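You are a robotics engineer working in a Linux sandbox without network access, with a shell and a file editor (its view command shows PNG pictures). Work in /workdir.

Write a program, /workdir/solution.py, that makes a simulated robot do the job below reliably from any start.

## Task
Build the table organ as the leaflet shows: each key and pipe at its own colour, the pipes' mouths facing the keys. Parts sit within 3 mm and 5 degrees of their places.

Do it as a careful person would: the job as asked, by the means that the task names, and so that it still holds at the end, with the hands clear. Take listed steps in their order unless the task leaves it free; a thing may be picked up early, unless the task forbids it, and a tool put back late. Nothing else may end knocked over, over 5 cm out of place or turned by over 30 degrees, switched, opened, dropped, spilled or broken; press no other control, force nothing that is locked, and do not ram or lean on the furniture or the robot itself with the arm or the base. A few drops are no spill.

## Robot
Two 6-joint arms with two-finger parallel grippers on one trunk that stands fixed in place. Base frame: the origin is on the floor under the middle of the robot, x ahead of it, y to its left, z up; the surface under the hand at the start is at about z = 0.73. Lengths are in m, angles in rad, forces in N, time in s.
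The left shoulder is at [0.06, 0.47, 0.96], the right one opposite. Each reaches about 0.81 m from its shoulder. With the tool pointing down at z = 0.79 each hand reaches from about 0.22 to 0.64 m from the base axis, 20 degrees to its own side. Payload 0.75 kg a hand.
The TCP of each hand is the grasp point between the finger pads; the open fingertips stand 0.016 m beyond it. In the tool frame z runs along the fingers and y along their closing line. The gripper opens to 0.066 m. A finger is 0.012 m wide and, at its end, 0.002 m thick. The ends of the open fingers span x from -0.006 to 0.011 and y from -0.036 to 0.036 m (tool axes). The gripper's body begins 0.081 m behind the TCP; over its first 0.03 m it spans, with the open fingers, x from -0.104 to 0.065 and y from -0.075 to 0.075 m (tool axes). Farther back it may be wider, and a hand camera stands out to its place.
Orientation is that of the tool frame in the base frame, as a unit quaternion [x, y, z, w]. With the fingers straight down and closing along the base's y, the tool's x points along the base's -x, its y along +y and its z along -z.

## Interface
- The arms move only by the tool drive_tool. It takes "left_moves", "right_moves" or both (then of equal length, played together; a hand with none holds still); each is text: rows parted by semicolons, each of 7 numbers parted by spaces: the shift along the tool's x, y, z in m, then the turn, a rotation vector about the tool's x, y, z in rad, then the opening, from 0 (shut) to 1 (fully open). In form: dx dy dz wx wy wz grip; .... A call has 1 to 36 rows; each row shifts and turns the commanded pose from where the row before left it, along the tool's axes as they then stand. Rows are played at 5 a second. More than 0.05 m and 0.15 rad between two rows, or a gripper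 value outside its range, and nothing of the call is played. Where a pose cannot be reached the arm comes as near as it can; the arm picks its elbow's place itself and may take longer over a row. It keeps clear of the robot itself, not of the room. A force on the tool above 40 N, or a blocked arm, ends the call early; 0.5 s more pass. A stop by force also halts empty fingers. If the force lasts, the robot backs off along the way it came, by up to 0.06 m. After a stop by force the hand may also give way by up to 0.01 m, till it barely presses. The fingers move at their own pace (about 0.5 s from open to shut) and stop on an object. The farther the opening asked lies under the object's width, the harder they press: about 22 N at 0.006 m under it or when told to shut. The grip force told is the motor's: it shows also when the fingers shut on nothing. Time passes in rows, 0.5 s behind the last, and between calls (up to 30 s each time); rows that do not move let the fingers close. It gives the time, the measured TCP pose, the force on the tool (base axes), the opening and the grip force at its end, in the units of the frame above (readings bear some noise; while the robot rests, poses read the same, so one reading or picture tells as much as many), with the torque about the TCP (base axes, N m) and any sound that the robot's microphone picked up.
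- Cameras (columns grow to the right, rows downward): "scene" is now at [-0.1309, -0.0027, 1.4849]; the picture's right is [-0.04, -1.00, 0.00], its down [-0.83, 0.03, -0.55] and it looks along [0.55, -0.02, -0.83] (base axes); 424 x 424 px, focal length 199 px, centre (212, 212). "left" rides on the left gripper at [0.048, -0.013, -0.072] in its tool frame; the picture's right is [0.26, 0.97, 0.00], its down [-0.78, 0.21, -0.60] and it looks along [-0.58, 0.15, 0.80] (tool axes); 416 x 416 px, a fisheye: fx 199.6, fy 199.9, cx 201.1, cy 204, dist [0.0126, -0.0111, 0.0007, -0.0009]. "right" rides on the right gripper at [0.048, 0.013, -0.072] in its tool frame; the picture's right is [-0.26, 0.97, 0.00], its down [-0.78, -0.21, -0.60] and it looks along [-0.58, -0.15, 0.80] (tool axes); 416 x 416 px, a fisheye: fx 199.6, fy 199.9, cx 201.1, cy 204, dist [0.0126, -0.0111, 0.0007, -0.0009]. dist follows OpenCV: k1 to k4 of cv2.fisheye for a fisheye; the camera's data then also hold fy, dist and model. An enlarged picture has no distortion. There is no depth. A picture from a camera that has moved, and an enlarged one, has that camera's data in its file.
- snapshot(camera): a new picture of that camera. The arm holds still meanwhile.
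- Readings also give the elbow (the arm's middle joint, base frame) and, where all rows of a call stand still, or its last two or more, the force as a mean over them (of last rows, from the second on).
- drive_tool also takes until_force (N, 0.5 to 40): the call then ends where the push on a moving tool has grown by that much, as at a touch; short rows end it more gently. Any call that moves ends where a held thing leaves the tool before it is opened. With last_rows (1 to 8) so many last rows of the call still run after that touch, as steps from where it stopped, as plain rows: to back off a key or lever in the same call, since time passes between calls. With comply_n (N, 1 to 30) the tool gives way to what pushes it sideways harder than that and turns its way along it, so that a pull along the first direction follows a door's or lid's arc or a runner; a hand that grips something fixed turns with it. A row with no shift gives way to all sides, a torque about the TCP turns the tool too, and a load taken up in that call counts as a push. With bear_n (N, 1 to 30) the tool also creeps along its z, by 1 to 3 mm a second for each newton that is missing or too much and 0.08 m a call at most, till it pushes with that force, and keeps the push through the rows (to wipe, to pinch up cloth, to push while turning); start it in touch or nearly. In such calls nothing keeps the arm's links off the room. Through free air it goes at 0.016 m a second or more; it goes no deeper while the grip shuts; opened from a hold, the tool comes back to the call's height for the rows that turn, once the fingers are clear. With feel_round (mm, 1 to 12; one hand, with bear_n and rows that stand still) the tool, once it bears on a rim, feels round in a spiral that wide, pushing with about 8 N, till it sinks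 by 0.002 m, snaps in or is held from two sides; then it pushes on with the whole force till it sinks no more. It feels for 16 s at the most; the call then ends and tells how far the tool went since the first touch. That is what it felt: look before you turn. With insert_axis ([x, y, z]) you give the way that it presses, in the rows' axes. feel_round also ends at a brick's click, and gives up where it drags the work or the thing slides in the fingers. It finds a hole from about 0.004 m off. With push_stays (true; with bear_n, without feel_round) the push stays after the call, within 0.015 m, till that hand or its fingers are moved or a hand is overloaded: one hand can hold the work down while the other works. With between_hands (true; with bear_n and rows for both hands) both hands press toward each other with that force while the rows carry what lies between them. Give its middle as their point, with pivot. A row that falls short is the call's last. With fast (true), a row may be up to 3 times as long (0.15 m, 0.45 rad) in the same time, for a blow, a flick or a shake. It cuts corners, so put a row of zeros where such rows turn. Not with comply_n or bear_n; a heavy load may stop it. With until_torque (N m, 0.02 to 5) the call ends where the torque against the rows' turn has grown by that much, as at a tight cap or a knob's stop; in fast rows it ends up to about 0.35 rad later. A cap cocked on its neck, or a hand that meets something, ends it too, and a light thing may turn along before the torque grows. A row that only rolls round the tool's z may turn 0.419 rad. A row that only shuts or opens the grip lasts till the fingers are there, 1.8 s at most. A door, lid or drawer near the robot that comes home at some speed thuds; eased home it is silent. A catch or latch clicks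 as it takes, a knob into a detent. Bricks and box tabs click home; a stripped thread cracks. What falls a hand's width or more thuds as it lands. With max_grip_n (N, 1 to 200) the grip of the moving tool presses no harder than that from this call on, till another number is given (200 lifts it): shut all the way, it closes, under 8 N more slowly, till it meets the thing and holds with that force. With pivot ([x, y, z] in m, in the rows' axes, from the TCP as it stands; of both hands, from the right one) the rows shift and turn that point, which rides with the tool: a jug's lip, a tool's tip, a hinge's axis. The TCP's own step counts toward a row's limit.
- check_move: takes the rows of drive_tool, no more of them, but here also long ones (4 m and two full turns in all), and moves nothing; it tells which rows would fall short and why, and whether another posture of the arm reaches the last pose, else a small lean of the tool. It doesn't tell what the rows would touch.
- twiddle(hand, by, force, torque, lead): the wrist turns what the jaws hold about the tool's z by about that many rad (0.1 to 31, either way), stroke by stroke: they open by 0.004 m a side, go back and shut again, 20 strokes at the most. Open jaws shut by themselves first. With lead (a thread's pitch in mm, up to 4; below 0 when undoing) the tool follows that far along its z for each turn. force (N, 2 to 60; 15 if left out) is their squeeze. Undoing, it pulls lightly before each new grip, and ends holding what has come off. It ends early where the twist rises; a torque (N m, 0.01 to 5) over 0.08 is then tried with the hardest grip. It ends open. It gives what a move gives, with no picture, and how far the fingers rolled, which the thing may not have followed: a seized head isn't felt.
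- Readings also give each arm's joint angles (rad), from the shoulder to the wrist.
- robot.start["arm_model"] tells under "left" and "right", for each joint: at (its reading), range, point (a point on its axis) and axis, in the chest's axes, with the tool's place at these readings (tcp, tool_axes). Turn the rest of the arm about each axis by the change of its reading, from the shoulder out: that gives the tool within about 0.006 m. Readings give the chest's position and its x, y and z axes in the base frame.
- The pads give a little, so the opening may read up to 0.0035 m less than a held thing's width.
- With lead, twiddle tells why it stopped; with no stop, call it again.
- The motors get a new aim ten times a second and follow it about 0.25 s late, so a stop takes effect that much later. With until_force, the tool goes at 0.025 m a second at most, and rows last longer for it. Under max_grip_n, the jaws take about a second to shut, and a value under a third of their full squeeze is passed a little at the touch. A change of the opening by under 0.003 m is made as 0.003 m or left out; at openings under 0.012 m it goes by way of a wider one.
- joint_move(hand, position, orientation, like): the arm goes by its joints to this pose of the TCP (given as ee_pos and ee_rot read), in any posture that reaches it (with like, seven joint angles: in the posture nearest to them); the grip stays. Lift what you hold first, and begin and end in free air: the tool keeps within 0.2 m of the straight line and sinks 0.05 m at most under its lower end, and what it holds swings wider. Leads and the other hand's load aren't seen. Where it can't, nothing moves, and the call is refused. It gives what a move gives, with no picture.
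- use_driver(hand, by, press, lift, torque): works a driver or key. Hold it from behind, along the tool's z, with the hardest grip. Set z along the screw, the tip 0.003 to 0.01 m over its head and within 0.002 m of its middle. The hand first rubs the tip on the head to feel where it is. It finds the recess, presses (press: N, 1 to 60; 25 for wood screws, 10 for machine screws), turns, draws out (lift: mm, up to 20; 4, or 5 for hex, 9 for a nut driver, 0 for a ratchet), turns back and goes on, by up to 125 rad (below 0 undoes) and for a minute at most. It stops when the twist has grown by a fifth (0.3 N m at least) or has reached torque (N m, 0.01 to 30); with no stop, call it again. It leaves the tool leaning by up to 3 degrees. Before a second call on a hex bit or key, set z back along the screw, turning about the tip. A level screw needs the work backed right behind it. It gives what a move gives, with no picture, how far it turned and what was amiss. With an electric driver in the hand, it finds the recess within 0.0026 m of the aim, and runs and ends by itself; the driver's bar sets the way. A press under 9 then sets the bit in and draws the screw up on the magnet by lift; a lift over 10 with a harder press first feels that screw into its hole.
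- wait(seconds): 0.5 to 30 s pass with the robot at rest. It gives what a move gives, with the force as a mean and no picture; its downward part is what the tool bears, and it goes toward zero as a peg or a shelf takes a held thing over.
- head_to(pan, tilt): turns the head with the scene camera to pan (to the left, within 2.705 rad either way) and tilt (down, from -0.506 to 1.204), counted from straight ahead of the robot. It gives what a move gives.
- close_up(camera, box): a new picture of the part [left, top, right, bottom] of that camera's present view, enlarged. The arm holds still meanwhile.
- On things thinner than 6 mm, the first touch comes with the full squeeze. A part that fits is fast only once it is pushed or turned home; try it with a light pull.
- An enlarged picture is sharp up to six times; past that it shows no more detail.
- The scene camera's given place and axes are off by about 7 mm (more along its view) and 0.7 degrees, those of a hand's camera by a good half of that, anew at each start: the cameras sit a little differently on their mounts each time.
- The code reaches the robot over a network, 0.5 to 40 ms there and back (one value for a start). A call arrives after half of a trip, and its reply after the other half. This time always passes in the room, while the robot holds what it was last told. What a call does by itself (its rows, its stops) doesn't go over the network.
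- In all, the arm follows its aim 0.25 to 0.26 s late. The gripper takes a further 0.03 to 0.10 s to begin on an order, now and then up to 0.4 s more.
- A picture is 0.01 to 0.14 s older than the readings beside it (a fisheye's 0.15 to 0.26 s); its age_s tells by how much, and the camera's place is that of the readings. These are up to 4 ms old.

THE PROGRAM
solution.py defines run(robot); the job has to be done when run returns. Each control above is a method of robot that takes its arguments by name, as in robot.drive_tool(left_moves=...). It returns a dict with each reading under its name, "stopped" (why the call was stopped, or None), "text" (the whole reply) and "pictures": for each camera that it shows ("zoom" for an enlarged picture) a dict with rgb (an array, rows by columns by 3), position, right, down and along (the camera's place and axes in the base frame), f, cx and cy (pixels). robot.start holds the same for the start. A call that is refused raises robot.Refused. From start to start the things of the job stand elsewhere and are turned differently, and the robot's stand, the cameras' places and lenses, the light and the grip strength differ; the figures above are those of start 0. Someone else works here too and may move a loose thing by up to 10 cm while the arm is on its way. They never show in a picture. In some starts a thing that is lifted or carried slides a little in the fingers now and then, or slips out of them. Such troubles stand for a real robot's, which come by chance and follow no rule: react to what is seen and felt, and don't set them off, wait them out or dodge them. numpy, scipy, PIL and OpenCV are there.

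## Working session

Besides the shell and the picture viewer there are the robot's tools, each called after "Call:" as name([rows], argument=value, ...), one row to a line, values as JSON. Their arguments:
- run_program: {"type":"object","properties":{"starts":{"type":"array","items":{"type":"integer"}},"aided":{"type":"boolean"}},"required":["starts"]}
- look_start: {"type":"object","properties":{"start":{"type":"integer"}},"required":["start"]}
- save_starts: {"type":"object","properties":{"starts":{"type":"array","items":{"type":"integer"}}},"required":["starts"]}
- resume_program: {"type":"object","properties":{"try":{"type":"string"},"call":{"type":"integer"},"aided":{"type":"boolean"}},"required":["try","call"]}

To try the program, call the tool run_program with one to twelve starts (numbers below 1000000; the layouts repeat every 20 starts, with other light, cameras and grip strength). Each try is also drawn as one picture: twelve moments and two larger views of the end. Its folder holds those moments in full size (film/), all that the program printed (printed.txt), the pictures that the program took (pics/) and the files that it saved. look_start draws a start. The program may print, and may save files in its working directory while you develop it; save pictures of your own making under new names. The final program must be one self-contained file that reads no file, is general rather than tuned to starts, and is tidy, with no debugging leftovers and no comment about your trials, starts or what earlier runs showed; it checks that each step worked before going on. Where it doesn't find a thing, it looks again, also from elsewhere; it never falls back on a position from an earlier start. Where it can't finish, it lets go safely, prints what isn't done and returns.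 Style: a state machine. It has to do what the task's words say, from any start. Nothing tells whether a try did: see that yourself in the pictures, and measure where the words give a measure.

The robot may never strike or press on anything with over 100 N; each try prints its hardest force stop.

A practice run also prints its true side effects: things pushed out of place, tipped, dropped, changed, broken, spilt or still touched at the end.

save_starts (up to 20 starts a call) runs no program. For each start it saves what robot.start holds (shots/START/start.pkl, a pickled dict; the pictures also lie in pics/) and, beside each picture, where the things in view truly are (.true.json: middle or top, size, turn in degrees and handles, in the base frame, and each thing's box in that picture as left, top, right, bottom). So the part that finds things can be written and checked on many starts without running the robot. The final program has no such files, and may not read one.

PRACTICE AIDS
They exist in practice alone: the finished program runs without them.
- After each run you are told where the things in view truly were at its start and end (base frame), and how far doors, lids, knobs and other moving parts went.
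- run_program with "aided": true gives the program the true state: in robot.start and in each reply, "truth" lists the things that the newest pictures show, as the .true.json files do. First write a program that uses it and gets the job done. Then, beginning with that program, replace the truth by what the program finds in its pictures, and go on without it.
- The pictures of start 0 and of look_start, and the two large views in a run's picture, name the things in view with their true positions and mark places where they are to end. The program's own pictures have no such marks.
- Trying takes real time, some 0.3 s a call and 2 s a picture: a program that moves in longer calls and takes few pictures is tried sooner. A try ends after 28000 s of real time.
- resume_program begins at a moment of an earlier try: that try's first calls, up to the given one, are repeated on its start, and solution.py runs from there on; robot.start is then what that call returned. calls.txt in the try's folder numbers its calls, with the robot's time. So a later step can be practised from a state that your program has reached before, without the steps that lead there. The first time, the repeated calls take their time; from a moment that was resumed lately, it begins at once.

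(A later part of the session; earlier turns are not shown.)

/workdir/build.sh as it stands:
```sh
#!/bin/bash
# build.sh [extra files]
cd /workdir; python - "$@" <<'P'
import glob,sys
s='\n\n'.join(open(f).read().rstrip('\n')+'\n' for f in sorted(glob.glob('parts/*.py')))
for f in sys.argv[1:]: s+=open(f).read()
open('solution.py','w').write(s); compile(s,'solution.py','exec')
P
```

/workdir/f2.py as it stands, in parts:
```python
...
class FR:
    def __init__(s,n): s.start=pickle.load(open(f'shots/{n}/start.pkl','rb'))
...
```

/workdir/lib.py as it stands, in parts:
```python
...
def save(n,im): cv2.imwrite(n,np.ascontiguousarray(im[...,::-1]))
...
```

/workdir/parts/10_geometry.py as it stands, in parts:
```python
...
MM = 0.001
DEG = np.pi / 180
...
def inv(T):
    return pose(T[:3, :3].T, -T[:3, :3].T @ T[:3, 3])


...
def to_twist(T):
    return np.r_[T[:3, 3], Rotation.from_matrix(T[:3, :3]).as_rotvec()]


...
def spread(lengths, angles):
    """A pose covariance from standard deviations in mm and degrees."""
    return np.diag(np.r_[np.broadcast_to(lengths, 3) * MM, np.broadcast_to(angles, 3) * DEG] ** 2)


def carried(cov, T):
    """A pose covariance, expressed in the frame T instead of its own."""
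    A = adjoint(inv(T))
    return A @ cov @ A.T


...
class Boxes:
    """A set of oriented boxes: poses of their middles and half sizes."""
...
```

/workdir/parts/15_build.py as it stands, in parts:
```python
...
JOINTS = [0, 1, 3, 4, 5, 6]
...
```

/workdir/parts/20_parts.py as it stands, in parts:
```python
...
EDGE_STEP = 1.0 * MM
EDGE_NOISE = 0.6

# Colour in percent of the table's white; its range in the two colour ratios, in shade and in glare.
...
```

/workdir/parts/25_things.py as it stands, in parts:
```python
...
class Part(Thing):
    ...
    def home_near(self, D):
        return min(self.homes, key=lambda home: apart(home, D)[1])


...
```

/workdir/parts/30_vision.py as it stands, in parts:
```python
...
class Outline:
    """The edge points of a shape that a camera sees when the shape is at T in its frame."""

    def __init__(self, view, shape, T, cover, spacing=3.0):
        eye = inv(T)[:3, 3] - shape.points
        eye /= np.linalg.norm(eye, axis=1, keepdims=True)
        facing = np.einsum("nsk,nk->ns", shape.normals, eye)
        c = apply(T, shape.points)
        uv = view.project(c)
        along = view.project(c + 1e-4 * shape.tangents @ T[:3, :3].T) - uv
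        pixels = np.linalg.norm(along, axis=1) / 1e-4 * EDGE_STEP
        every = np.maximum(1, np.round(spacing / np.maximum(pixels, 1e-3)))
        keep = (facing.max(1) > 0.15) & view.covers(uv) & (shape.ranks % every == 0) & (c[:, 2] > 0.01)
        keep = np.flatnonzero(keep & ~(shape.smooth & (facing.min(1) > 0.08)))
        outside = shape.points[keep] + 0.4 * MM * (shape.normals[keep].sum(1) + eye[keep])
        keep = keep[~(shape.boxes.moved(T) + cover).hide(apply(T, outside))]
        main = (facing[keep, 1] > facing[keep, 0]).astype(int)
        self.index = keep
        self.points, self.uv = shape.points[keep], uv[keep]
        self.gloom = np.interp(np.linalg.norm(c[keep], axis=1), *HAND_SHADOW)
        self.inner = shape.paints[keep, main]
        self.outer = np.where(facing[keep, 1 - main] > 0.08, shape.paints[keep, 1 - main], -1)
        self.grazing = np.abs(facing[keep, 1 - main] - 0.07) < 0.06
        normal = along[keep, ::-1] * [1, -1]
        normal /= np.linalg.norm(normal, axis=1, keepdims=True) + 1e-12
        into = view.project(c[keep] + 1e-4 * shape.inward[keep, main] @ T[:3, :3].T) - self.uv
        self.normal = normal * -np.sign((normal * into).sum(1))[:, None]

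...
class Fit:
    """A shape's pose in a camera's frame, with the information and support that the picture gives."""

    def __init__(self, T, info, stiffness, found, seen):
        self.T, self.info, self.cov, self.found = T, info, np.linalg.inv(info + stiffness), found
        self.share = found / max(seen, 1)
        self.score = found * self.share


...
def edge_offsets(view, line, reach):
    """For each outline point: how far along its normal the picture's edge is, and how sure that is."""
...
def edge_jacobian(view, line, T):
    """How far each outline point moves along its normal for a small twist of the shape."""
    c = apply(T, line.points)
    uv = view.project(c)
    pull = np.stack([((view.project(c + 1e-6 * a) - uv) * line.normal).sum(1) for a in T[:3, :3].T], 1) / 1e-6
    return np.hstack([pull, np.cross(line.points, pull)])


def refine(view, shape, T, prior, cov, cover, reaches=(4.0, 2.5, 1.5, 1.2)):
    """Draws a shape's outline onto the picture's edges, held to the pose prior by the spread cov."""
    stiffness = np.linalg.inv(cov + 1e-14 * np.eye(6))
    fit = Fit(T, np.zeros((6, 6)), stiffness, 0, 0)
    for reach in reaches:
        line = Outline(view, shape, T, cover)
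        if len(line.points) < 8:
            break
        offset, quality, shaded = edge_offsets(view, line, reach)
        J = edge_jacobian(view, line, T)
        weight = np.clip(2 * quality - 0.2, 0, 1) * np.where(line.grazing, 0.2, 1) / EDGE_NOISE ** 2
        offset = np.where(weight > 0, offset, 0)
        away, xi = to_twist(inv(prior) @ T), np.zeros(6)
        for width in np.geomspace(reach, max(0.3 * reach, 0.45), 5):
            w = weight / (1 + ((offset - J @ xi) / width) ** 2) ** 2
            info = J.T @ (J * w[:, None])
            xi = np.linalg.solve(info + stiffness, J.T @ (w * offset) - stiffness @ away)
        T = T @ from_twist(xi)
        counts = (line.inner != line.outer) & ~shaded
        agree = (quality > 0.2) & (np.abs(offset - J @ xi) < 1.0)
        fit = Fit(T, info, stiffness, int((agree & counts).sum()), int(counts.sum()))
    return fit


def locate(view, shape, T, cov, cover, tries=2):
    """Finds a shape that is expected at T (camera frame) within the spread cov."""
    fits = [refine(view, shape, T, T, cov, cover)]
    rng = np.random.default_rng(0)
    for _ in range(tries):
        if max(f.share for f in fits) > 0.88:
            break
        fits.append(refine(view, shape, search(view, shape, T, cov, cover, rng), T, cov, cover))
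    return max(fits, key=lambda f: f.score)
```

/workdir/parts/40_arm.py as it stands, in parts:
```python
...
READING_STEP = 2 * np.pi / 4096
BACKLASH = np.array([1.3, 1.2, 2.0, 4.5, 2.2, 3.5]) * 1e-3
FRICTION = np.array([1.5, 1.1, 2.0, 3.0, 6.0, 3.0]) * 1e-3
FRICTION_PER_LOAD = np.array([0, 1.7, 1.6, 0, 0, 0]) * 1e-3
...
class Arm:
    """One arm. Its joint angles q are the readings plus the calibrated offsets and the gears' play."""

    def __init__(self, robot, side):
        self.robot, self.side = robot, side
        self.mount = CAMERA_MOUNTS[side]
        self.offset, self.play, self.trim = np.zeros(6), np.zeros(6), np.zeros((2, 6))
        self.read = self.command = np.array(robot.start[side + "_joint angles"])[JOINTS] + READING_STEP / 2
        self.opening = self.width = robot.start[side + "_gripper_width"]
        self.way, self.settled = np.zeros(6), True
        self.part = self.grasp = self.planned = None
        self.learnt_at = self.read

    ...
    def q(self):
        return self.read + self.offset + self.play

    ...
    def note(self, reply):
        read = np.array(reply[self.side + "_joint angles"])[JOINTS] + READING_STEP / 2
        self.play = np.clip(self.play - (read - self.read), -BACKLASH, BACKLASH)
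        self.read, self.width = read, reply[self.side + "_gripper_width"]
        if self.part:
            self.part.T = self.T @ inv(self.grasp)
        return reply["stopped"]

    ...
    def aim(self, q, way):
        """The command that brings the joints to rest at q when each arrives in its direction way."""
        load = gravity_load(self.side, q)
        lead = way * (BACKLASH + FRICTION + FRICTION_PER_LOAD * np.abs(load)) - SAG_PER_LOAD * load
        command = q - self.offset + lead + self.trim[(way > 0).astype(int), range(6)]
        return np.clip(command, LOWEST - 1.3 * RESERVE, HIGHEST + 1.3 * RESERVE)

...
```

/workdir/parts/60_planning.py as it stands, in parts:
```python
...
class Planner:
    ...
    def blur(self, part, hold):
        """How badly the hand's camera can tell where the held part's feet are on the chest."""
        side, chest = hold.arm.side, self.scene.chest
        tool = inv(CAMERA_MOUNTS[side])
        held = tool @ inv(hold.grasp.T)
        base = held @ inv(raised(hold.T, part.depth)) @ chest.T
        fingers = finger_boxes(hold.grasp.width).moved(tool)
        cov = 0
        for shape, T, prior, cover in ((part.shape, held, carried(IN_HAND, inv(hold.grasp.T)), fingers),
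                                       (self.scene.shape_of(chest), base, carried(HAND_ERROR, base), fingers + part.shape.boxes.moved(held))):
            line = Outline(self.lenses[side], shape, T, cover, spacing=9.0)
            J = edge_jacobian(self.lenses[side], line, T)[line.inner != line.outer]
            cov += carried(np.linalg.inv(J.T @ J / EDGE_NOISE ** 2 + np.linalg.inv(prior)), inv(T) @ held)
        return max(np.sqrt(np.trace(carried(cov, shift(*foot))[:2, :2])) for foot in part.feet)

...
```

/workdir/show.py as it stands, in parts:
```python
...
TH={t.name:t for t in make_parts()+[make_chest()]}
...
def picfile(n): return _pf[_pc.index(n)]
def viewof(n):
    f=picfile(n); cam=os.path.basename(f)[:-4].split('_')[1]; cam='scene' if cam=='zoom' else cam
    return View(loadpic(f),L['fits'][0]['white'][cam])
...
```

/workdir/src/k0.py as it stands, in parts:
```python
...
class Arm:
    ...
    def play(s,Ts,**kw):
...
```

```bash
cd /workdir && cat parts/70_skills.py parts/80_job.py dev/debug.py
```

```text
# ---------------------------------------------------------------- skills

CALIBRATION_VIEWS = ((25, 0), (10, 75), (40, 150), (30, -80))
ALIGNED = {"key": 0.8 * MM, "bridge": 0.6 * MM, "pipe": 0.9 * MM}
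MOST_STEPS = 10
SEATED = {"key": spread((0.6, 0.6, 0.3), (0.2, 0.3, 1.2)), "bridge": spread((0.5, 0.5, 0.3), (0.2, 0.05, 0.15)),
          "pipe": spread(0.4, (0.7, 0.7, 4))}
STUCK = {"key": spread((3, 3, 6), (8, 3, 6)), "bridge": spread((3, 3, 6), (0.2, 1.5, 1)), "pipe": spread((2, 2, 12), (2, 2, 15))}
MOST_OFF, MOST_TURNED = 2.5 * MM, 4 * DEG


def in_place(part, D):
    """Whether a part at D in the chest's frame is in its place."""
    home, points = part.home_near(D), np.vstack([part.feet, part.surface.mean(0)])
    return np.linalg.norm(apply(D, points) - apply(home, points), axis=1).max() < MOST_OFF and apart(home, D)[1] < MOST_TURNED


class Worker:
    """What the robot can do, each step checked by its cameras and readings."""

    def __init__(self, robot):
        self.robot = robot
        self.scene = Scene(robot)
        self.planner = Planner(self.scene)
        self.trying = None

    def shun(self):
        """Makes the grasp that was being tried less attractive, so that in time another one is chosen."""
        if self.trying:
            self.trying.cost += 1.5
        self.trying = None

    def travel(self, arm, goal):
        arm.follow(self.planner.route(arm, goal))

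    def park(self, arm):
        goal = posture_for(arm.side, [pose(DOWN, np.array(PARKING) * (1, -SIDES[arm.side], 1))])[1][0]
        if np.abs(arm.q - goal).max() > 0.15:
            self.travel(arm, goal)

    def calibrate(self):
        """Finds the joints' offsets and the head camera's error from views of the chest."""
        scene, chest, sights = self.scene, self.scene.chest, []
        for arm in scene.arms:
            nearest = np.clip(apply(inv(chest.T), shoulder_of(arm.side)), (-0.1, -0.02, 0), (0.1, 0.02, 0))
            for tilt, roll in CALIBRATION_VIEWS:
                q = self.planner.viewpoint(arm, apply(chest.T, nearest), tilt, roll, 0.19)
                if q is None:
                    continue
                self.travel(arm, q)
                view = scene.hand_view(arm)
                view.cov = spread(9, 2.8)
                fit = scene.measure(view, chest, ON_TABLE, least=0.65)
                if fit:
                    sights.append((arm, arm.read + arm.play, inv(view.T) @ fit.T, fit.cov))
                    scene.fit_offsets(sights)
            self.park(arm)
        view = scene.head_view(apply(chest.T, chest.surface))
        fit = scene.measure(view, chest, ON_TABLE, least=0.65)
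        if not fit or any(sum(s[0] is arm for s in sights) < 2 for arm in scene.arms):
            raise Trouble("the chest wasn't seen well enough")
        scene.fit_offsets(sights, (view.read, inv(view.T) @ fit.T, fit.cov))

    def look_around(self):
        """Searches with the hands' cameras for what the head's hasn't found."""
        scene = self.scene
        spots = [(x, y, TABLE) for x in (0.33, 0.56) for y in (-0.4, -0.13, 0.13, 0.4)]
        if scene.stand.T is not None and any(p.T is None and p.kind == "pipe" for p in scene.parts):
            spots = [apply(scene.stand.T, (x, 0, 0.1)) for x in (0, -0.06, 0.06)] + spots
        for spot in np.array(spots):
            arm = min(scene.arms, key=lambda a: np.linalg.norm(spot - shoulder_of(a.side)))
            q = self.planner.viewpoint(arm, spot, 40 if spot[2] > TABLE else 15, 0, 0.25)
            if q is not None and scene.missing():
                self.park(scene.other(arm))
                self.travel(arm, q)
                scene.search(scene.hand_view(arm))

    def close_on(self, hold, part, cov):
        """From the stand-off, steers the fingers round a part by sight and grips it."""
        arm, scene = hold.arm, self.scene
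        way = None
        for distance in (0.016, 0.0, 0.0, 0.0):
            fit = scene.measure(scene.hand_view(arm), part, cov)
            if not fit:
                raise Trouble(f"the {part.name} isn't where it was")
            part.T = fit.T
            goal = part.T @ hold.grasp.T
            off = inv(arm.T) @ goal
            if way is not None and np.abs(apply(off, FINGERTIP) - FINGERTIP).max() < 1.6 * MM:
                break
            if np.abs(off[:2, 3]).max() > 0.03 or apart(arm.T, goal)[1] > 15 * DEG:
                raise Trouble(f"the {part.name} has moved")
            way = arm.way_along(goal, goal[:3, 2]) if way is None else way
            arm.approach(backed(goal, distance), goal[:3, 2], way)
        before = inv(part.T) @ arm.T
        arm.grip(0)
        if not -4 * MM < arm.width - hold.grasp.width < 3.5 * MM:
            arm.grip(hold.grasp.width + hold.gap)
            raise Trouble(f"the fingers missed the {part.name}")
        arm.part, arm.planned, arm.grasp = part, hold.grasp.square, hold.grasp.square.squared(before)

    def check_hold(self, arm, view=None):
        """Measures how the part sits in the hand."""
        view = view or self.scene.hand_view(arm)
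        part, in_hand = arm.part, inv(arm.planned.squared(arm.grasp))
        for cov in (IN_HAND, SLIPPED):
            fit = arm.width > 0.006 and self.scene.measure(view, part, carried(cov, in_hand), arm.T @ in_hand, in_hand=True)
            if fit:
                part.T, arm.grasp = fit.T, inv(fit.T) @ arm.T
                return fit
        raise Trouble(f"the {part.name} isn't in the hand as it should be")

    def pick(self, part):
        hold = self.planner.first_hold(part)
        arm, self.trying = hold.arm, hold.grasp
        self.park(self.scene.other(arm))
        self.travel(arm, hold.qs[1])
        arm.grip(hold.grasp.width + hold.gap)
        part.handled = True
        self.close_on(hold, part, upright(ON_TABLE, part.T))
        arm.glide(raised(arm.T, lift_for(part)), pace=0.007)
        self.check_hold(arm)
        return arm

    def let_go(self, arm, gap):
        arm.part = None
        arm.grip(arm.width + gap)
        arm.glide(backed(arm.T), pace=0.01)

    def hand_over(self, giving, taking):
        giver, taker, part, self.trying = giving.arm, taking.arm, giving.arm.part, taking.grasp
        self.travel(giver, giving.qs[0])
        self.check_hold(giver)
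        taker.grip(taking.grasp.width + taking.gap)
        self.travel(taker, taker.solve(backed(part.T @ taking.grasp.T), taking.qs[1]))
        self.close_on(taking, part, spread(3, 2))
        self.let_go(giver, giving.gap)
        self.check_hold(taker)
        self.park(giver)
        return taker

    def sight_over_chest(self, arm):
        """The held part's pose in the chest's frame, from the hand's camera and the head's."""
        scene, part, chest = self.scene, arm.part, self.scene.chest
        above = scene.head_view(np.vstack([apply(chest.T, chest.surface), apply(part.T, part.surface)]))
        far = scene.measure(above, chest, ON_TABLE)
        if not far:
            raise Trouble("the chest isn't where it was")
        scene.put(chest, levelled(far.T, TABLE + CHEST_HEIGHT * MM))
        view = scene.hand_view(arm)
        held, near = self.check_hold(arm, view), scene.measure(view, chest, JUST_SEEN)
        D = inv(near.T if near else chest.T) @ held.T
        cov = held.cov + FIT_FLOOR + (carried(near.cov, D) if near else carried(HAND_ERROR, inv(view.T) @ held.T))
        unseen = np.linalg.inv(held.info + np.linalg.inv(carried(SLIPPED, inv(arm.grasp))))
        second = scene.measure(above, part, 4 * cov + unseen + spread(0.5, 0.3), far.T @ D, in_hand=True)
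        if second:
            info = widened(second.info, carried(far.cov, D) + FIT_FLOOR)
            xi = np.linalg.solve(np.linalg.inv(cov) + info, info @ to_twist(inv(far.T @ D) @ second.T))
            D, part.T = D @ from_twist(xi), part.T @ from_twist(held.cov @ np.linalg.solve(cov, xi))
            arm.grasp = inv(part.T) @ arm.T
        return D

    def place(self, hold):
        """Lines the held part up over its place, sets it in and lets go."""
        arm, part, chest, self.trying = hold.arm, hold.arm.part, self.scene.chest, hold.arm.planned
        home = inv(chest.T) @ hold.T

        def tool_for(D, height):
            return part.T @ inv(D) @ raised(home, height) @ arm.grasp

        self.park(self.scene.other(arm))
        self.travel(arm, hold.qs[2])
        way = arm.way_along(raised(hold.T @ arm.grasp, part.depth), -Z)
        for step in range(MOST_STEPS):
            D = self.sight_over_chest(arm)
            miss = apply(D, part.feet) - apply(home, part.feet)
            aligned = np.abs(miss[:, :2]).max() < ALIGNED[part.kind] * (1 + step / MOST_STEPS)
            if step and aligned and miss[:, 2].max() < part.depth + 0.008:
                break
            arm.approach(tool_for(D, part.depth + (0.005 if step else 0.009)), -Z, way)
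        else:
            raise Trouble(f"the {part.name} can't be lined up")
        arm.glide(tool_for(D, -0.002), pace=0.003, way=way)
        D = self.sight_over_chest(arm)
        if (apply(D, part.feet) - apply(home, part.feet))[:, 2].max() > 0.004:
            raise Trouble(f"the {part.name} doesn't go in")
        self.let_go(arm, RELEASE_GAP)
        part.T = chest.T @ D

    def set_down(self, arm, keep_clear=Boxes()):
        """Puts the held part on a free spot of the table."""
        hold = self.planner.free_spot(arm, keep_clear)
        self.travel(arm, hold.qs[2])
        arm.step(hold.qs[2])
        arm.glide(raised(hold.T, -0.002) @ arm.grasp, pace=0.005)
        part = arm.part
        self.let_go(arm, hold.gap)
        part.T = hold.T

    def withdraw(self, arm):
        """Takes a hand clear of whatever it is near: straight up with a load, else straight back."""
        if self.scene.obstacles(arm, arm.part).clearance(apply(arm.T, arm.points())) > 0.025:
            return
        if not arm.part:
            arm.grip(max(arm.opening, arm.width + RELEASE_GAP))
        goals = [raised(arm.T, share * (arm.part.depth + 0.012)) if arm.part else backed(arm.T, share * 0.04) for share in (1, 0.6, 0.3)]
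        for goal in [goal for goal in goals if arm.nearby(goal, arm.q)][:1]:
            arm.glide(goal, pace=0.005)

    def near_view(self, part):
        """A picture of a part from the nearer hand's camera."""
        target = apply(part.T, part.surface).mean(0)
        for arm in sorted(self.scene.arms, key=lambda a: np.linalg.norm(target - shoulder_of(a.side))):
            q = self.planner.viewpoint(arm, target, 25, 0, 0.2)
            if q is not None:
                self.park(self.scene.other(arm))
                self.travel(arm, q)
                return self.scene.hand_view(arm)
        raise Trouble(f"no hand's camera gets to the {part.name}")

    def find_on_chest(self, view, part):
        """The pose in the chest's frame of a part that was set into its place, if the view shows it there or stuck near it."""
        scene = self.scene
        base = scene.measure(view, scene.chest, ON_TABLE)
        if not base:
            return None
        home = part.home_near(inv(scene.chest.T) @ part.T)
        seated, stuck = (scene.measure(view, part, cov[part.kind] + carried(base.cov, home), base.T @ home, 0.6, in_hand=True)
                         for cov in (SEATED, STUCK))
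        fit = seated if seated and (not stuck or stuck.score < 1.25 * seated.score) else stuck
        return inv(base.T) @ fit.T if fit else None
# ---------------------------------------------------------------- the job

MOST_SETBACKS = 7


class Job:
    """The state machine. Each state does one step and returns the next state, or None at the end."""

    def __init__(self, robot):
        self.robot, self.worker = robot, Worker(robot)
        self.scene, self.planner = self.worker.scene, self.worker.planner
        self.part = self.arm = None
        self.setbacks = {part: 0 for part in self.scene.parts + [None]}

    def run(self):
        state = self.begin
        while state:
            try:
                state = state()
            except (Trouble, self.robot.Refused, np.linalg.LinAlgError) as trouble:
                print(f"Setback: {trouble}.")
                self.setbacks[self.part] += 1
                self.worker.shun()
                state = self.recover if self.setbacks[None] < MOST_SETBACKS else self.report

    def begin(self):
        self.scene.aim_head()
        return self.survey

    def survey(self):
        """Finds everything with the head's camera, the hands out of its way."""
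        scene = self.scene
        for arm in scene.arms:
            self.worker.park(arm)
        view = scene.overview()
        scene.check(view)
        scene.search(view)
        if scene.chest.T is None:
            self.worker.look_around()
        if scene.chest.T is None:
            raise Trouble("the chest isn't to be seen")
        scene.mark_clutter(view)
        if not scene.calibrated:
            return self.calibrate
        return self.look_around if any(self.setbacks.get(thing, 0) < MOST_SETBACKS for thing in scene.missing()) else self.choose

    def calibrate(self):
        self.worker.calibrate()
        for thing in self.scene.loose()[1:]:
            thing.T = None
        return self.survey

    def look_around(self):
        self.worker.look_around()
        return self.choose

    def choose(self):
        """Takes up the next part in the leaflet's order."""
        self.worker.trying = None
        self.part = next((p for p in self.scene.parts if p.seat is None and self.setbacks[p] < MOST_SETBACKS), None)
        if self.part is None:
            return self.inspect
        if self.part.T is None:
            raise Trouble(f"the {self.part.name} isn't to be seen")
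        return self.fetch

    def fetch(self):
        scene = self.scene
        known = len(scene.missing())
        scene.check(scene.overview())
        if len(scene.missing()) > known:
            return self.survey
        self.arm = self.worker.pick(self.part)
        return self.carry

    def carry(self):
        """Sets the held part in its place, or passes it to the hand that can."""
        plan = self.planner.next_holds(self.arm)
        if len(plan) == 2:
            self.arm = self.worker.hand_over(*plan)
            return self.carry
        self.worker.place(plan[0])
        return self.verify

    def verify(self):
        """Checks that the part that was let go sits in its place."""
        scene, part = self.scene, self.part
        D = self.worker.find_on_chest(scene.hand_view(self.arm), part)
        if D is None or not in_place(part, D):
            self.worker.park(self.arm)
            D = self.worker.find_on_chest(scene.head_view(apply(scene.chest.T, ORGAN)), part)
        self.record(part, D)
        return self.choose

    def record(self, part, D):
        part.T = None if D is None else self.scene.chest.T @ D
        part.seat = D if D is not None and in_place(part, D) else None
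        if part.seat is None:
            raise Trouble(f"the {part.name} doesn't sit right")

    def recover(self):
        """After a setback: goes on with what is still in a hand, else looks at the table anew."""
        if self.part and self.setbacks[self.part] > MOST_SETBACKS + 2:
            self.part = None
        for arm in sorted(self.scene.arms, key=lambda a: a.part is not None):
            if arm.part and arm.width < 0.006:
                arm.part.T = arm.part = None
            self.worker.withdraw(arm)
        self.arm = next((arm for arm in self.scene.arms if arm.part), None)
        if self.arm and self.setbacks[self.arm.part] < MOST_SETBACKS:
            return self.carry
        return self.give_up if self.arm else self.survey

    def give_up(self):
        """Lays a part aside that won't go into its place."""
        self.worker.set_down(self.arm)
        return self.survey

    def inspect(self):
        """Looks the organ over with the hands clear. A part that has come out of its place is taken up again."""
        scene, worker = self.scene, self.worker
        for arm in scene.arms:
            worker.park(arm)
        view = scene.head_view(apply(scene.chest.T, ORGAN))
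        doubtful = [part for part in scene.parts if part.seat is not None and scene.in_sight(view, part)
                    and ((D := worker.find_on_chest(view, part)) is None or not in_place(part, D))]
        for self.part in doubtful:
            if self.setbacks[self.part] < MOST_SETBACKS:
                self.record(self.part, worker.find_on_chest(worker.near_view(self.part), self.part))
        self.part = None
        for arm in scene.arms:
            worker.park(arm)
        return self.report

    def report(self):
        undone = [part.name for part in self.scene.parts if part.seat is None]
        print("Not in place: " + ", ".join(undone) + "." if undone else "The organ is built.")


def run(robot):
    Job(robot).run()


# ======== development only
import pickle, time, traceback, os
np.set_printoptions(suppress=True,linewidth=220,precision=2)
DBG={'n':0,'moves':[],'truth':{},'fits':[],'calls':0,'t':0,'pic':0}
def _tw(t):
    n=t['name']; w=n.split(); T=flat(*t['centre'],t['yaw']*DEG)
    if 'chest' in n: return 'chest',T@shift(z=.027),t['tilt']
    if 'rail' in n: return 'key rail',T@shift(z=-.0185),t['tilt']
    if 'rack' in n: return 'pipe rack',T@shift(z=-.02),t['tilt']
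    if w[-1]=='key': return w[0]+' key',T@shift(z=-.008),t['tilt']
    if w[-1]=='pipe' and w[0] in COLOURS: return w[0]+' pipe',T@shift(0,.0015,-PIPE_HEIGHTS[COLOURS.index(w[0])]/2e3),t['tilt']
    return n,T,t['tilt']
class Spy:
    def __init__(s,r): s.r=r; s.start=r.start; s.Refused=r.Refused
    def __getattr__(s,n):
        def f(**k):
            DBG['calls']+=1
            try: r=getattr(s.r,n)(**k)
            except s.Refused as e: print('  REFUSED',DBG['calls'],n,str(e)[:200]); DBG['calls']-=1; raise
            DBG['t']=r.get('t',DBG['t']); DBG['reply']=r
            if r.get('pictures'): DBG['pic']=DBG['calls']
            if r.get('stopped'): print('  STOPPED',DBG['calls'],n,r['stopped'])
            if n in('joint_move','drive_tool') and any(w in r['text'].lower() for w in('thud','short','click','heard')): print('  TEXT',DBG['calls'],r['text'][:260].replace('\n',' '))
            if 'truth' in r: DBG['truth']={a:(b,c) for a,b,c in map(_tw,r['truth'])}
            return r
        return f
def _wrap(cls,name,after):
    old=getattr(cls,name)
    def new(*a,**k):
        r=old(*a,**k); after(r,*a,**k); return r
    setattr(cls,name,new)
_old_note=Arm.note
def _note(s,reply):
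    b=s.read; r=_old_note(s,reply); DBG['moves'].append((s.side,s.command.copy(),b,s.read.copy(),s.part is not None,DBG['calls'],reply[s.side+'_contact_force'])); return r
Arm.note=_note
_old_locate=locate
def locate(view,shape,T,cov,cover,tries=2):
    f=_old_locate(view,shape,T,cov,cover,tries); DBG['last']=(T,cov,cover,f.T.copy(),f.share,f.found); return f
def _measured(r,scene,view,thing,*a,**k):
    T,cov,cover,Tf,share,found=DBG['last']
    DBG['fits'].append(dict(pic=DBG['pic'],name=thing.name,T0=T,cov=cov,cover=(cover.T.astype('f4'),cover.half.astype('f4')),T=Tf,share=share,found=found,cam=view.T,ok=r is not None,truth=DBG['truth'].get(thing.name),white=scene.white))
    if r is None and DBG.get('loud') and found>=20 and share>.3: print('   nofit',DBG['pic'],thing.name,'%.2f'%share,found)
_wrap(Scene,'measure',_measured)
def _sighted(D,w,arm):
    p=arm.part; home=min(p.homes,key=lambda H:apart(H,D)[1]); m=(apply(D,p.feet)-apply(home,p.feet))*1e3; F=DBG['fits'][-4:]; tr=''
    if p.name in DBG['truth'] and 'chest' in DBG['truth']: tr='true %s'%((inv(DBG['truth']['chest'][0])@DBG['truth'][p.name][0]@inv(home))[:3,3]*0+(apply(inv(DBG['truth']['chest'][0])@DBG['truth'][p.name][0],p.feet.mean(0))-apply(home,p.feet.mean(0)))*1e3).round(0)
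    print('   %d'%DBG['pic'],m[0].round(1),m[1].round(1),'rot',(to_twist(inv(home)@D)[3:]/DEG).round(1),' '.join('%.2f'%f['share'] for f in F),tr)
_wrap(Worker,'sight_over_chest',_sighted)
def _desc(h): 
    g=h.grasp.T; return '%s tip%s z%s x%s q%s gap%.0f cost%.2f'%(h.arm.side,(apply(g,FINGERTIP)*1e3).round(0),g[:3,2].round(1),g[:3,0].round(1),h.qs[0].round(1),h.gap*1e3,h.cost)
_wrap(Planner,'first_hold',lambda h,s,p:print('[%d %.0fs] %s:'%(DBG['calls'],DBG['t'],p.name),_desc(h)))
_wrap(Planner,'next_holds',lambda hs,s,a:print('  next [%d]'%DBG['calls'],' | '.join(_desc(h) for h in hs)))
_wrap(Worker,'close_on',lambda r,w,h,p,*a:print('  closed [%d] w%.1f'%(DBG['calls'],h.arm.width*1e3),'off',(to_twist(inv(h.grasp.T)@h.arm.grasp)/np.r_[[MM]*3,[DEG]*3]).round(1)))
_wrap(Worker,'calibrate',lambda r,w:print('calibrated [%d]'%DBG['calls'],[(a.offset*1e3).round(0) for a in w.scene.arms],[(to_twist(inv(CAMERA_MOUNTS[a.side])@a.mount)*1e3).round(1) for a in w.scene.arms],(to_twist(w.scene.head_error)*1e3).round(1),w.scene.chest.T[:2,3]*1e3,round(yaw_of(w.scene.chest.T)/DEG,1)))
def _verified(r,job):
    p=job.part; H=p.home_near(p.seat); print('  SEATED [%d]'%DBG['calls'],p.name,(to_twist(inv(H)@p.seat)/np.r_[[MM]*3,[DEG]*3]).round(1),'%.2f'%DBG['fits'][-1]['share'])
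def _found(D,w,view,p):
    F=DBG['fits'][-2:]
    print('   onchest %d'%DBG['pic'],p.name,None if D is None else (to_twist(inv(p.home_near(D))@D)/np.r_[[MM]*3,[DEG]*3]).round(1),' '.join('%.2f/%d'%(f['share'],f['found']) for f in F),'' if D is not None and in_place(p,D) else 'BAD')
_wrap(Worker,'find_on_chest',_found)
_wrap(Job,'survey',lambda r,j:print('survey [%d] missing'%DBG['calls'],[t.name for t in j.scene.missing()]))
_wrap(Job,'look_around',lambda r,j:print('looked [%d] missing'%DBG['calls'],[t.name for t in j.scene.missing()]))
def _skip(r,j,robot):
    for i,p in enumerate(j.scene.parts):
        if i not in TODO: j.setbacks[p]=MOST_SETBACKS
_wrap(Job,'__init__',_skip)
TODO=range(18); MOST_SETBACKS=3
QUIET=True
_old_run=run
def run(robot):
    import sys,io
    t=time.time(); out=sys.stdout; DBG['loud']=1; sys.stdout=open('full.txt','w',buffering=1)
    try: _old_run(Spy(robot))
    except Exception: traceback.print_exc(file=__import__('sys').stdout)
    pickle.dump({k:DBG[k] for k in('moves','fits')},open('log.pkl','wb')); print('real %.0fs cpu %.0fs'%(time.time()-t,time.process_time()))
    sys.stdout.close(); sys.stdout=out; txt=open('full.txt').read().splitlines()
    print('\n'.join([l[:150] for l in txt[:-3] if l.startswith(('Setback','Traceback'))][:12]+[l[:200] for l in txt[-3:]]))
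```

```bash
cd /workdir && cp -r parts tmp/parts_018 && python - <<'P'
import re
def sub(f,a,b,n=1):
    s=open(f).read(); assert s.count(a)>=1,(f,a); open(f,'w').write(s.replace(a,b) if n==0 else s.replace(a,b,n))
# play
f='parts/40_arm.py'
sub(f,"BACKLASH = np.array([1.3, 1.2, 2.0, 4.5, 2.2, 3.5]) * 1e-3\n","")
sub(f,"the readings plus the calibrated offsets and the gears' play.","the readings plus the calibrated offsets.")
sub(f,"self.offset, self.play, self.trim = np.zeros(6), np.zeros(6), np.zeros((2, 6))","self.offset, self.trim = np.zeros(6), np.zeros((2, 6))")
sub(f,"return self.read + self.offset + self.play","return self.read + self.offset")
sub(f,"""        read = np.array(reply[self.side + "_joint angles"])[JOINTS] + READING_STEP / 2
        self.play = np.clip(self.play - (read - self.read), -BACKLASH, BACKLASH)
        self.read, self.width = read, reply[self.side + "_gripper_width"]
""","""        self.read = np.array(reply[self.side + "_joint angles"])[JOINTS] + READING_STEP / 2
        self.width = reply[self.side + "_gripper_width"]
""")
sub(f,"way * (BACKLASH + FRICTION +","way * (FRICTION +")
# edge weights
f='parts/30_vision.py'
sub(f,"""        self.index = keep
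""","""        self.index = keep
        edge = np.cumsum(shape.ranks == 0)[keep]
        self.weight = 1 / (1 + np.bincount(edge)[edge] * spacing / EDGE_RUN) / EDGE_NOISE ** 2
""")
sub(f,"""    \"\"\"The edge points of a shape that a camera sees when the shape is at T in its frame.\"\"\"
""","""    \"\"\"The edge points of a shape that a camera sees when the shape is at T in its frame.

    The points of one edge err alike, so those of a long edge weigh less.
    \"\"\"
""")
sub(f,"np.where(line.grazing, 0.2, 1) / EDGE_NOISE ** 2","np.where(line.grazing, 0.2, 1) * line.weight")
sub(f,"""    def __init__(self, T, info, stiffness, found, seen):
        self.T, self.info, self.cov, self.found = T, info, np.linalg.inv(info + stiffness), found
        self.share = found / max(seen, 1)
        self.score = found * self.share
""","""    def __init__(self, T, info, prior, stiffness, found, seen):
        self.T, self.info, self.cov, self.found = T, info, np.linalg.inv(info + stiffness), found
        away = to_twist(inv(prior) @ T)
        self.share, self.surprise = found / max(seen, 1), away @ stiffness @ away
        self.score = found * self.share
""")
sub(f,"Fit(T, np.zeros((6, 6)), stiffness, 0, 0)","Fit(T, np.zeros((6, 6)), prior, stiffness, 0, 0)")
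sub(f,"Fit(T, info, stiffness, int(","Fit(T, info, prior, stiffness, int(")
sub(f,"return max(fits, key=lambda f: f.score)","return max(fits, key=lambda f: f.score * np.exp(-f.surprise / 80))")
sub('parts/20_parts.py',"EDGE_NOISE = 0.6\n","EDGE_NOISE = 0.5\nEDGE_RUN = 45\n")
f='parts/60_planning.py'
sub(f,"""            J = edge_jacobian(self.lenses[side], line, T)[line.inner != line.outer]
            cov += carried(np.linalg.inv(J.T @ J / EDGE_NOISE ** 2 + np.linalg.inv(prior)), inv(T) @ held)
""","""            J = edge_jacobian(self.lenses[side], line, T) * np.sqrt(line.weight * (line.inner != line.outer))[:, None]
            cov += carried(np.linalg.inv(J.T @ J + np.linalg.inv(prior)), inv(T) @ held)
""")
f='parts/70_skills.py'
sub(f,"arm.read + arm.play","arm.read")
sub(f,"""4 * cov + unseen + spread(0.5, 0.3), far.T @ D, in_hand=True)
        if second:""","""2 * cov + unseen + spread(0.7, 0.2), far.T @ D, in_hand=True)
        if second and second.surprise < 30:""")
P
sed -n 1,40p show.py; cat f2.py; cat v.sh; grep -n "rail" runs/018*/full.txt | head
```

```text
exec(open('lib.py').read())
import os
run=glob.glob('runs/%03d_*'%int(sys.argv[1]))[0]; L=pickle.load(open(run+'/log.pkl','rb'))
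TH={t.name:t for t in make_parts()+[make_chest()]}
_pc=[int(l.split()[0]) for l in open(run+'/calls.txt') if l.split()[-1] in('snapshot','close_up')]
_pf=[f for f in sorted(glob.glob(run+'/pics/*.png'),key=lambda f:int(os.path.basename(f).split('_')[0])) if not os.path.basename(f).startswith('000')]
assert len(_pc)==len(_pf),(len(_pc),len(_pf))
def picfile(n): return _pf[_pc.index(n)]
def viewof(n):
    f=picfile(n); cam=os.path.basename(f)[:-4].split('_')[1]; cam='scene' if cam=='zoom' else cam
    return View(loadpic(f),L['fits'][0]['white'][cam])
if __name__=='__main__':
    ims=[];names=[]
    for n in map(int,sys.argv[2].split(',')):
        v=viewof(n); F=[f for f in L['fits'] if f['pic']==n]; s=832/v.image.shape[0]
        ims.append(overlay(v,[(TH[f['name']].shape,f['T'],Boxes(*f['cover'])) for f in F],s)); names.append('%d '%n+' '.join('%s %.2f'%(f['name'][:7],f['share']) for f in F))
    c=int(sys.argv[3]) if len(sys.argv)>3 else min(3,len(ims))
    save('tmp/show.png',grid(ims,c,min(832,1500//c),names))
exec(open('lib.py').read())
class FR:
    def __init__(s,n): s.start=pickle.load(open(f'shots/{n}/start.pkl','rb'))
def world(s):
    w=Worker(FR(s)); sc=w.scene; t={}
    for f in glob.glob(f'shots/{s}/pics/*.true.json'):
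        d=json.load(open(f)); d=d if isinstance(d,list) else d.get('things',d)
        for x in d: t[x['name']]=x
    W=truthposes(t.values()); P=sc.parts; sc.chest.T=levelled(W['organ wind chest'],.796); P[8].T=levelled(W['black key rail'],.73); P[9].T=levelled(W['pipe rack board'],.73)
    for i,c in enumerate(COLOURS): P[i].T=levelled(W[c+' organ key'],.73) if c+' organ key' in W else None
    a,b=W['orange lipped organ pipe'][:3,3],W['yellow lipped organ pipe'][:3,3]; d=b-a; sc.stand.T=flat(*((a+b)/2)[:2],0.73,np.arctan2(d[1],d[0]))@shift(y=-0.0355)
    for c,(x,y) in dict(orange=(-87,37),green=(-29,37),red=(29,37),yellow=(87,37),purple=(-87,-37),teal=(-29,-37),pink=(29,-37),blue=(87,-37)).items():
        n=c+' lipped organ pipe'; P[10+COLOURS.index(c)].T=flat(*apply(sc.stand.T,[x*MM,y*MM,.006]),yaw_of(W[n]) if n in W else yaw_of(sc.stand.T))
    sc.clutter=Boxes()
    for a in sc.arms: a.read=posture_for(a.side,[pose(DOWN,np.array(PARKING)*(1,-SIDES[a.side],1))])[1][0]
    return w
if __name__=='__main__':
  for s in map(int,sys.argv[1:]):
    w=world(s); sc=w.scene; row=[]; t0=time.time(); worst=0
    for p in sc.parts:
        if p.T is None: row.append('?'); continue
        A=w.planner.picks(p); B=w.planner.places(p,sc.arms,p.square); c=('p' if not A else '')+('X' if not B else '')
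        if not c:
            h=w.planner.first_hold(p); c='.' if any(b.arm is h.arm and b.grasp is h.grasp.square for b in B) else 'h'; worst=max(worst,B[0].cost,A[0].cost)
        row.append(c); p.T=sc.chest.T@p.homes[0]; p.seat=p.homes[0]
    print('%2d'%s,sc.chest.T[:2,3].round(2),'%4d'%(yaw_of(sc.chest.T)/DEG),''.join(row[:8]),''.join(row[8:10]),''.join(row[10:]),'stand',sc.stand.T[:2,3].round(2),int(yaw_of(sc.stand.T)/DEG),'worst %.1f %.0fs'%(worst,time.time()-t0),flush=True)
#!/bin/bash
# v.sh RUN [from] [to]: compact log
cat /workdir/runs/$(printf %03d $1)_*/full.txt | sed -e 's/\[ */[/g; s/ *\]/]/g; s/\. / /g; s/\.\]/]/g; s/  */ /g; s/-0 /0 /g; s/-0\]/0]/g' | cut -c1-${W:-170}
82:[545 492s] key rail: right tip[-36.   0.  24.] z[ 0.3  0.  -1. ] x[1.  0.  0.3] q[1.1 0.6 1.7 0.2 0.6 2.5] gap16 cost0.23
88:   nofit 592 key rail 0.43 95
93:Setback: the key rail doesn't go in.
100:   nofit 637 key rail 0.43 93
106:Setback: the key rail can't be lined up.
113:   nofit 690 key rail 0.49 116
119:Setback: the key rail can't be lined up.
209:Not in place: key rail, orange pipe.
```

```bash
cd /workdir && ./build.sh && sed -n 82,120p runs/018*/full.txt | cut -c1-150 && cat > t11.py <<'P'
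import sys; sys.argv=['x','18']
exec(open('show.py').read().split("if __name__")[0])
for f in L['fits']:
    if f['name']=='key rail' and 560<f['pic']<700 and 'zoom' in picfile(f['pic']):
        v=viewof(f['pic']); g=locate(v,TH['key rail'].shape,f['T0'],f['cov'],Boxes(*f['cover']))
        u=np.r_[[MM]*3,[DEG]*3]
        print(f['pic'],'old',(to_twist(inv(f['T0'])@f['T'])/u).round(1),'%.2f'%f['share'],'new',(to_twist(inv(f['T0'])@g.T)/u).round(1),'%.2f %.0f'%(g.share,g.surprise),'sd',(np.sqrt(np.diag(f['cov']))/u).round(1)[3])
P
python t11.py
```

```text
[545 492s] key rail: right tip[-36.   0.  24.] z[ 0.3  0.  -1. ] x[1.  0.  0.3] q[1.1 0.6 1.7 0.2 0.6 2.5] gap16 cost0.23
  closed [566] w31.4 off [-0.2  0.   0.1  0.   0.   0. ]
  next [569] right tip[-36.   0.  24.] z[ 0.3 -0.  -1. ] x[1.  0.  0.3] q[0.7 0.9 1.  0.2 1.1 2.2] gap6 cost0.94
   577 [-0.   0.6 29.1] [-0.1  4.  30.4] rot [ 2.1 -0.2  0.6] 0.99 0.86 0.95 0.80 true [ 0.  2. 30.]
   582 [ 0.5 -0.7 20.2] [ 0.5 -1.3 23.3] rot [ 0.6 -0.6 -0.1] 1.00 0.86 0.95 0.71 true [ 1. -2. 20.]
   587 [ 1.  -0.3 15.2] [ 1.  -2.3 14.9] rot [ 5.8  0.  -0.4] 0.99 0.86 0.96 0.77 true [ 0. -1. 14.]
   nofit 592 key rail 0.43 95
   592 [ 2.  -1.9 13.7] [ 1.9 -0.4 21.6] rot [-8.4 -1.4  0.2] 0.99 0.84 0.95 0.43 true [-1.  2. 14.]
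   597 [-2.2  1.5 14. ] [-2.2  3.3 11.9] rot [2.3 0.4 0.3] 0.99 0.84 0.95 0.67 true [-2.  1. 11.]
   602 [ 0.5 -0.2 14.2] [ 0.5 -0.3 17.5] rot [-0.2 -0.6 -0. ] 0.99 0.86 0.95 0.59 true [ 0. -1. 14.]
   606 [0.9 1.4 0.9] [ 0.7 -2.1 11. ] rot [ 7.4 -1.9 -0.5] 1.00 0.85 0.97 0.90 true [-0. -2.  6.]
Setback: the key rail doesn't go in.
  next [607] right tip[-35.  -1.  24.] z[ 0.2 -0.1 -1. ] x[1.  0.  0.2] q[0.7 0.8 1.1 0.1 1.  2.3] gap6 cost1.61
   612 [-2.5 -0.2 27.1] [-2.5 -0.6 25.2] rot [ 2.7  0.4 -0.1] 1.00 0.86 0.97 0.83 true [-2.  1. 27.]
   617 [ 0.1 -1.2 18.9] [ 0.1 -1.6 18.5] rot [-6.6  0.1 -0.1] 0.99 0.73 0.97 0.53 true [ 0.  2. 19.]
   622 [ 0.  -2.5 15.6] [ 0.  -0.2 18.7] rot [-0.8 -0.6  0.4] 1.00 0.81 0.95 0.54 true [-1.  2. 15.]
   627 [-0.7  4.1 13.1] [-0.7  5.1 13.2] rot [ 1.1 -0.   0.2] 0.99 0.85 0.96 0.62 true [-1.  4. 12.]
   632 [ 1.3 -0.1 16.9] [ 1.3 -1.4 15.3] rot [ 6.9  0.3 -0.3] 1.00 0.87 0.95 0.89 true [ 1. -1. 15.]
   nofit 637 key rail 0.43 93
   637 [-0.6 -4.5 12.9] [-0.7 -2.3 20.6] rot [-10.3  -1.4   0.3] 0.99 0.84 0.98 0.43 true [ 0.  1. 16.]
   642 [ 0.4  1.4 16.7] [ 0.4  2.1 16.7] rot [8.3 0.  0.1] 0.99 0.87 0.99 0.72 true [ 0.  1. 15.]
   647 [ 0.5 -3.9 14.1] [ 0.4 -4.1 18.9] rot [-7.3 -0.9 -0.1] 1.00 0.80 0.98 0.51 true [ 0.  2. 14.]
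   652 [ 0.7  4.9 14.5] [ 0.7  4.4 14.8] rot [ 1.9 -0.  -0.1] 0.99 0.89 0.97 0.60 true [ 0.  3. 13.]
   657 [-1.2  0.8 12.3] [-1.2  1.3 11.7] rot [0.3 0.1 0.1] 0.99 0.85 0.98 0.56 true [-1. -0. 11.]
Setback: the key rail can't be lined up.
  next [661] right tip[-34.  -0.  23.] z[ 0.2 -0.1 -1. ] x[1.  0.  0.2] q[0.7 0.9 0.9 0.1 1.2 2.3] gap6 cost2.77
   665 [-0.2 -1.4 30.9] [-0.3  2.  27.6] rot [-0.3  0.6  0.6] 1.00 0.89 0.97 0.62 true [ 0.  1. 29.]
   670 [ 0.6  0.7 20.5] [ 0.6  1.9 21.7] rot [ 0.3 -0.2  0.2] 1.00 0.88 0.98 0.64 true [ 0.  1. 20.]
   675 [ 0.3 -1.1 14.8] [ 0.3 -3.  14.9] rot [ 3.5 -0.  -0.3] 0.99 0.87 0.99 0.60 true [ 0. -1. 13.]
   680 [ 1.  1. 14.] [ 1.   1.3 18.7] rot [-0.9 -0.9  0. ] 0.99 0.87 0.98 0.56 true [ 0.  3. 14.]
   685 [-0.8 -1.4 14.9] [-0.8 -0.  15.3] rot [-0.1 -0.1  0.2] 0.99 0.88 0.98 0.56 true [-1.  1. 13.]
   nofit 690 key rail 0.49 116
   690 [ 0.9  0.1 14.6] [ 0.9 -2.5 16. ] rot [-5.3 -0.2 -0.5] 0.99 0.88 0.99 0.49 true [-1.  1. 12.]
   695 [-1.5  1.5 13.9] [-1.5  4.6 11.8] rot [3.  0.4 0.6] 0.99 0.87 0.97 0.66 true [-1.  2. 11.]
   700 [-0.2 -0.2 10.9] [-0.2 -2.3 16.6] rot [ 4.7 -1.  -0.3] 0.99 0.89 0.98 0.67 true [-1. -1. 12.]
   705 [ 0.4 -3.6 17.4] [ 0.4 -2.8 18.1] rot [-6.5 -0.1  0.1] 1.00 0.82 0.99 0.50 true [ 0.  2. 15.]
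   710 [-1.   4.1 12.8] [-1.   4.6 12. ] rot [1.6 0.1 0.1] 0.99 0.89 0.99 0.67 true [-1.  3. 11.]
Setback: the key rail can't be lined up.
survey [731] missing []
```

```bash
cd /workdir && ls runs/018*/pics | sed -n '300,306p'; sed -i "s/'zoom' in picfile(f\['pic'\])/not picfile(f['pic']).endswith(('left.png','right.png'))/" t11.py; python t11.py; python - <<'P'
import sys; sys.argv=['x','18']
exec(open('/workdir/show.py').read().split("if __name__")[0])
print([(f['pic'],f['name']) for f in L['fits'] if 574<f['pic']<590])
P
```

```text
196_right.png
200_zoom.json
200_zoom.png
201_right.json
201_right.png
204_zoom.json
204_zoom.png
[(576, 'chest'), (577, 'key rail'), (577, 'chest'), (577, 'key rail'), (581, 'chest'), (582, 'key rail'), (582, 'chest'), (582, 'key rail'), (586, 'chest'), (587, 'key rail'), (587, 'chest'), (587, 'key rail')]
```

```bash
cd /workdir && cat > t11.py <<'P'
import sys; sys.argv=['x','18']
exec(open('show.py').read().split("if __name__")[0])
F=L['fits']
for i,f in enumerate(F):
    if f['name']=='key rail' and 570<f['pic']<712 and F[i-1]['name']=='chest' and F[i-1]['pic']==f['pic']:
        v=viewof(f['pic']-1); g=locate(v,TH['key rail'].shape,f['T0'],f['cov'],Boxes(*f['cover']))
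        u=np.r_[[MM]*3,[DEG]*3]; C=F[i-3]['T']; H=TH['key rail'].home_near(inv(C)@g.T)
        print(f['pic'],'old',(to_twist(inv(H)@inv(C)@f['T'])/u)[3:].round(1),'%.2f'%f['share'],'new',(to_twist(inv(H)@inv(C)@g.T)/u).round(1),'%.2f %.0f'%(g.share,g.surprise),'sd',(np.sqrt(np.diag(f['cov']))/u).round(1)[3])
P
python t11.py
```

```text
577 old [ 3.  -0.2  0.6] 0.80 new [-0.   2.1 30.   0.2 -0.3  0.6] 0.78 1 sd 1.1
582 old [ 1.7 -0.4 -0.1] 0.71 new [ 0.4 -1.1 21.5 -0.1 -0.4 -0. ] 0.74 12 sd 1.1
587 old [11.3  0.3 -0.4] 0.77 new [ 0.6 -1.3 15.9 -1.4 -0.1 -0. ] 0.49 7 sd 1.1
592 old [-3.6 -1.   0.6] 0.43 new [ 0.   0.5 16.5 -7.1 -1.1  0.6] 0.24 8 sd 1.1
597 old [3.3 0.5 0.3] 0.67 new [-2.4  2.2 12.4  2.1  0.5  0.4] 0.69 14 sd 1.1
602 old [ 1.1 -0.5 -0. ] 0.59 new [ 0.2 -0.3 16.1 -1.  -0.5  0.1] 0.52 8 sd 1.1
606 old [13.4 -1.6 -0.5] 0.90 new [ 0.3 -1.1  5.9  0.1 -2.1 -0.4] 0.49 12 sd 1.1
612 old [ 9.2  0.6 -0.2] 0.83 new [-1.9 -1.2 27.8 -7.1  0.2  0.3] 0.59 1 sd 1.1
617 old [-4.4  0.1 -0.1] 0.53 new [ 0.2 -1.9 19.9 -9.6 -0.1  0.1] 0.54 1 sd 1.1
622 old [ 4.3 -0.3  0.4] 0.54 new [-0.6  0.6 16.  -2.1 -0.4  0.4] 0.51 2 sd 1.1
627 old [2.4 0.1 0.2] 0.62 new [-1.   4.6 13.1 -0.1 -0.   0.3] 0.61 13 sd 1.1
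632 old [12.5  0.5 -0.3] 0.89 new [ 0.7 -1.5 17.  -1.6  0.2  0. ] 0.59 9 sd 1.1
637 old [-5.6 -1.2  0.3] 0.43 new [  0.6  -2.9  16.7 -10.6  -1.1   0.3] 0.48 1 sd 1.1
642 old [13.6  0.3  0.1] 0.72 new [ 0.3  2.1 17.2  1.1 -0.   0.4] 0.65 6 sd 1.2
647 old [-7.4 -0.7 -0.1] 0.51 new [ 0.6 -1.7 15.  -7.1 -0.6 -0.2] 0.32 2 sd 1.2
652 old [ 3.1  0.  -0.1] 0.60 new [ 0.4  4.5 14.4  1.4 -0.1 -0.1] 0.59 12 sd 1.1
657 old [1.7 0.2 0.1] 0.56 new [-1.5  0.7 12.2 -1.   0.2  0.3] 0.52 11 sd 1.1
665 old [1.1 0.6 0.5] 0.62 new [-0.2 -0.1 29.8 -3.2  0.5  0.7] 0.63 0 sd 1.2
670 old [ 1.7 -0.1  0.2] 0.64 new [ 0.5  0.9 21.1 -1.1 -0.1  0.4] 0.65 9 sd 1.2
675 old [10.   0.2 -0.4] 0.60 new [ 0.  -1.4 14.8 -1.3 -0.  -0.1] 0.43 6 sd 1.2
680 old [ 6.5 -0.5  0. ] 0.56 new [ 0.8  2.  15.8 -4.8 -1.   0.1] 0.34 7 sd 1.2
685 old [7.1 0.3 0.2] 0.56 new [-1.1 -0.2 14.5 -3.8 -0.2  0.4] 0.27 8 sd 1.1
690 old [-0.2  0.2 -0.1] 0.49 new [-1.   0.2 14.2 -4.1  0.1 -0. ] 0.32 6 sd 1.2
695 old [4.1 0.5 0.6] 0.66 new [-1.7  2.7 12.6  2.1  0.5  0.7] 0.65 12 sd 1.2
700 old [10.6 -0.8 -0.3] 0.67 new [-0.5 -1.4 14.  -1.3 -1.  -0.2] 0.34 6 sd 1.2
705 old [-6.6  0.   0.2] 0.50 new [ 0.5 -1.  16.4 -7.1  0.1  0.1] 0.40 1 sd 1.1
710 old [2.8 0.2 0.1] 0.67 new [-1.2  4.5 12.3  1.3  0.2  0.1] 0.67 12 sd 1.1
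```

```bash
cd /workdir && cat > t12.py <<'P'
import sys; sys.argv=['x','18']
exec(open('show.py').read().split("if __name__")[0])
F=L['fits']; ims=[]
for i,f in enumerate(F):
    if f['name']=='key rail' and f['pic'] in (587,592) and F[i-1]['name']=='chest' and F[i-1]['pic']==f['pic']:
        v=viewof(f['pic']-1); g=locate(v,TH['key rail'].shape,f['T0'],f['cov'],Boxes(*f['cover']))
        line=Outline(v,TH['key rail'].shape,g.T,Boxes(*f['cover'])); off,q,sh=edge_offsets(v,line,1.2)
        s=4; im=cv2.resize((np.clip(v.image,0,1.2)**.6*220).astype('u1'),None,fx=s,fy=s,interpolation=cv2.INTER_CUBIC)
        for u,qq,a,b in zip(line.uv,q,line.inner,line.outer): cv2.circle(im,tuple(((u+.5)*s).astype(int)),2,(0,0,255) if a==b else (0,255,0) if qq>.2 else (255,0,0),-1)
        c=((line.uv.min(0)+line.uv.max(0))/2*s).astype(int); ims.append(im[max(c[1]-190,0):c[1]+190,max(c[0]-750,0):c[0]+750]); print(v.image.shape,ims[-1].shape)
w=min(i.shape[1] for i in ims); save('tmp/show.png',np.vstack([i[:,:w] for i in ims]))
P
python t12.py
```

```text
(424, 424, 3) (380, 1500, 3)
(424, 424, 3) (380, 1500, 3)
```

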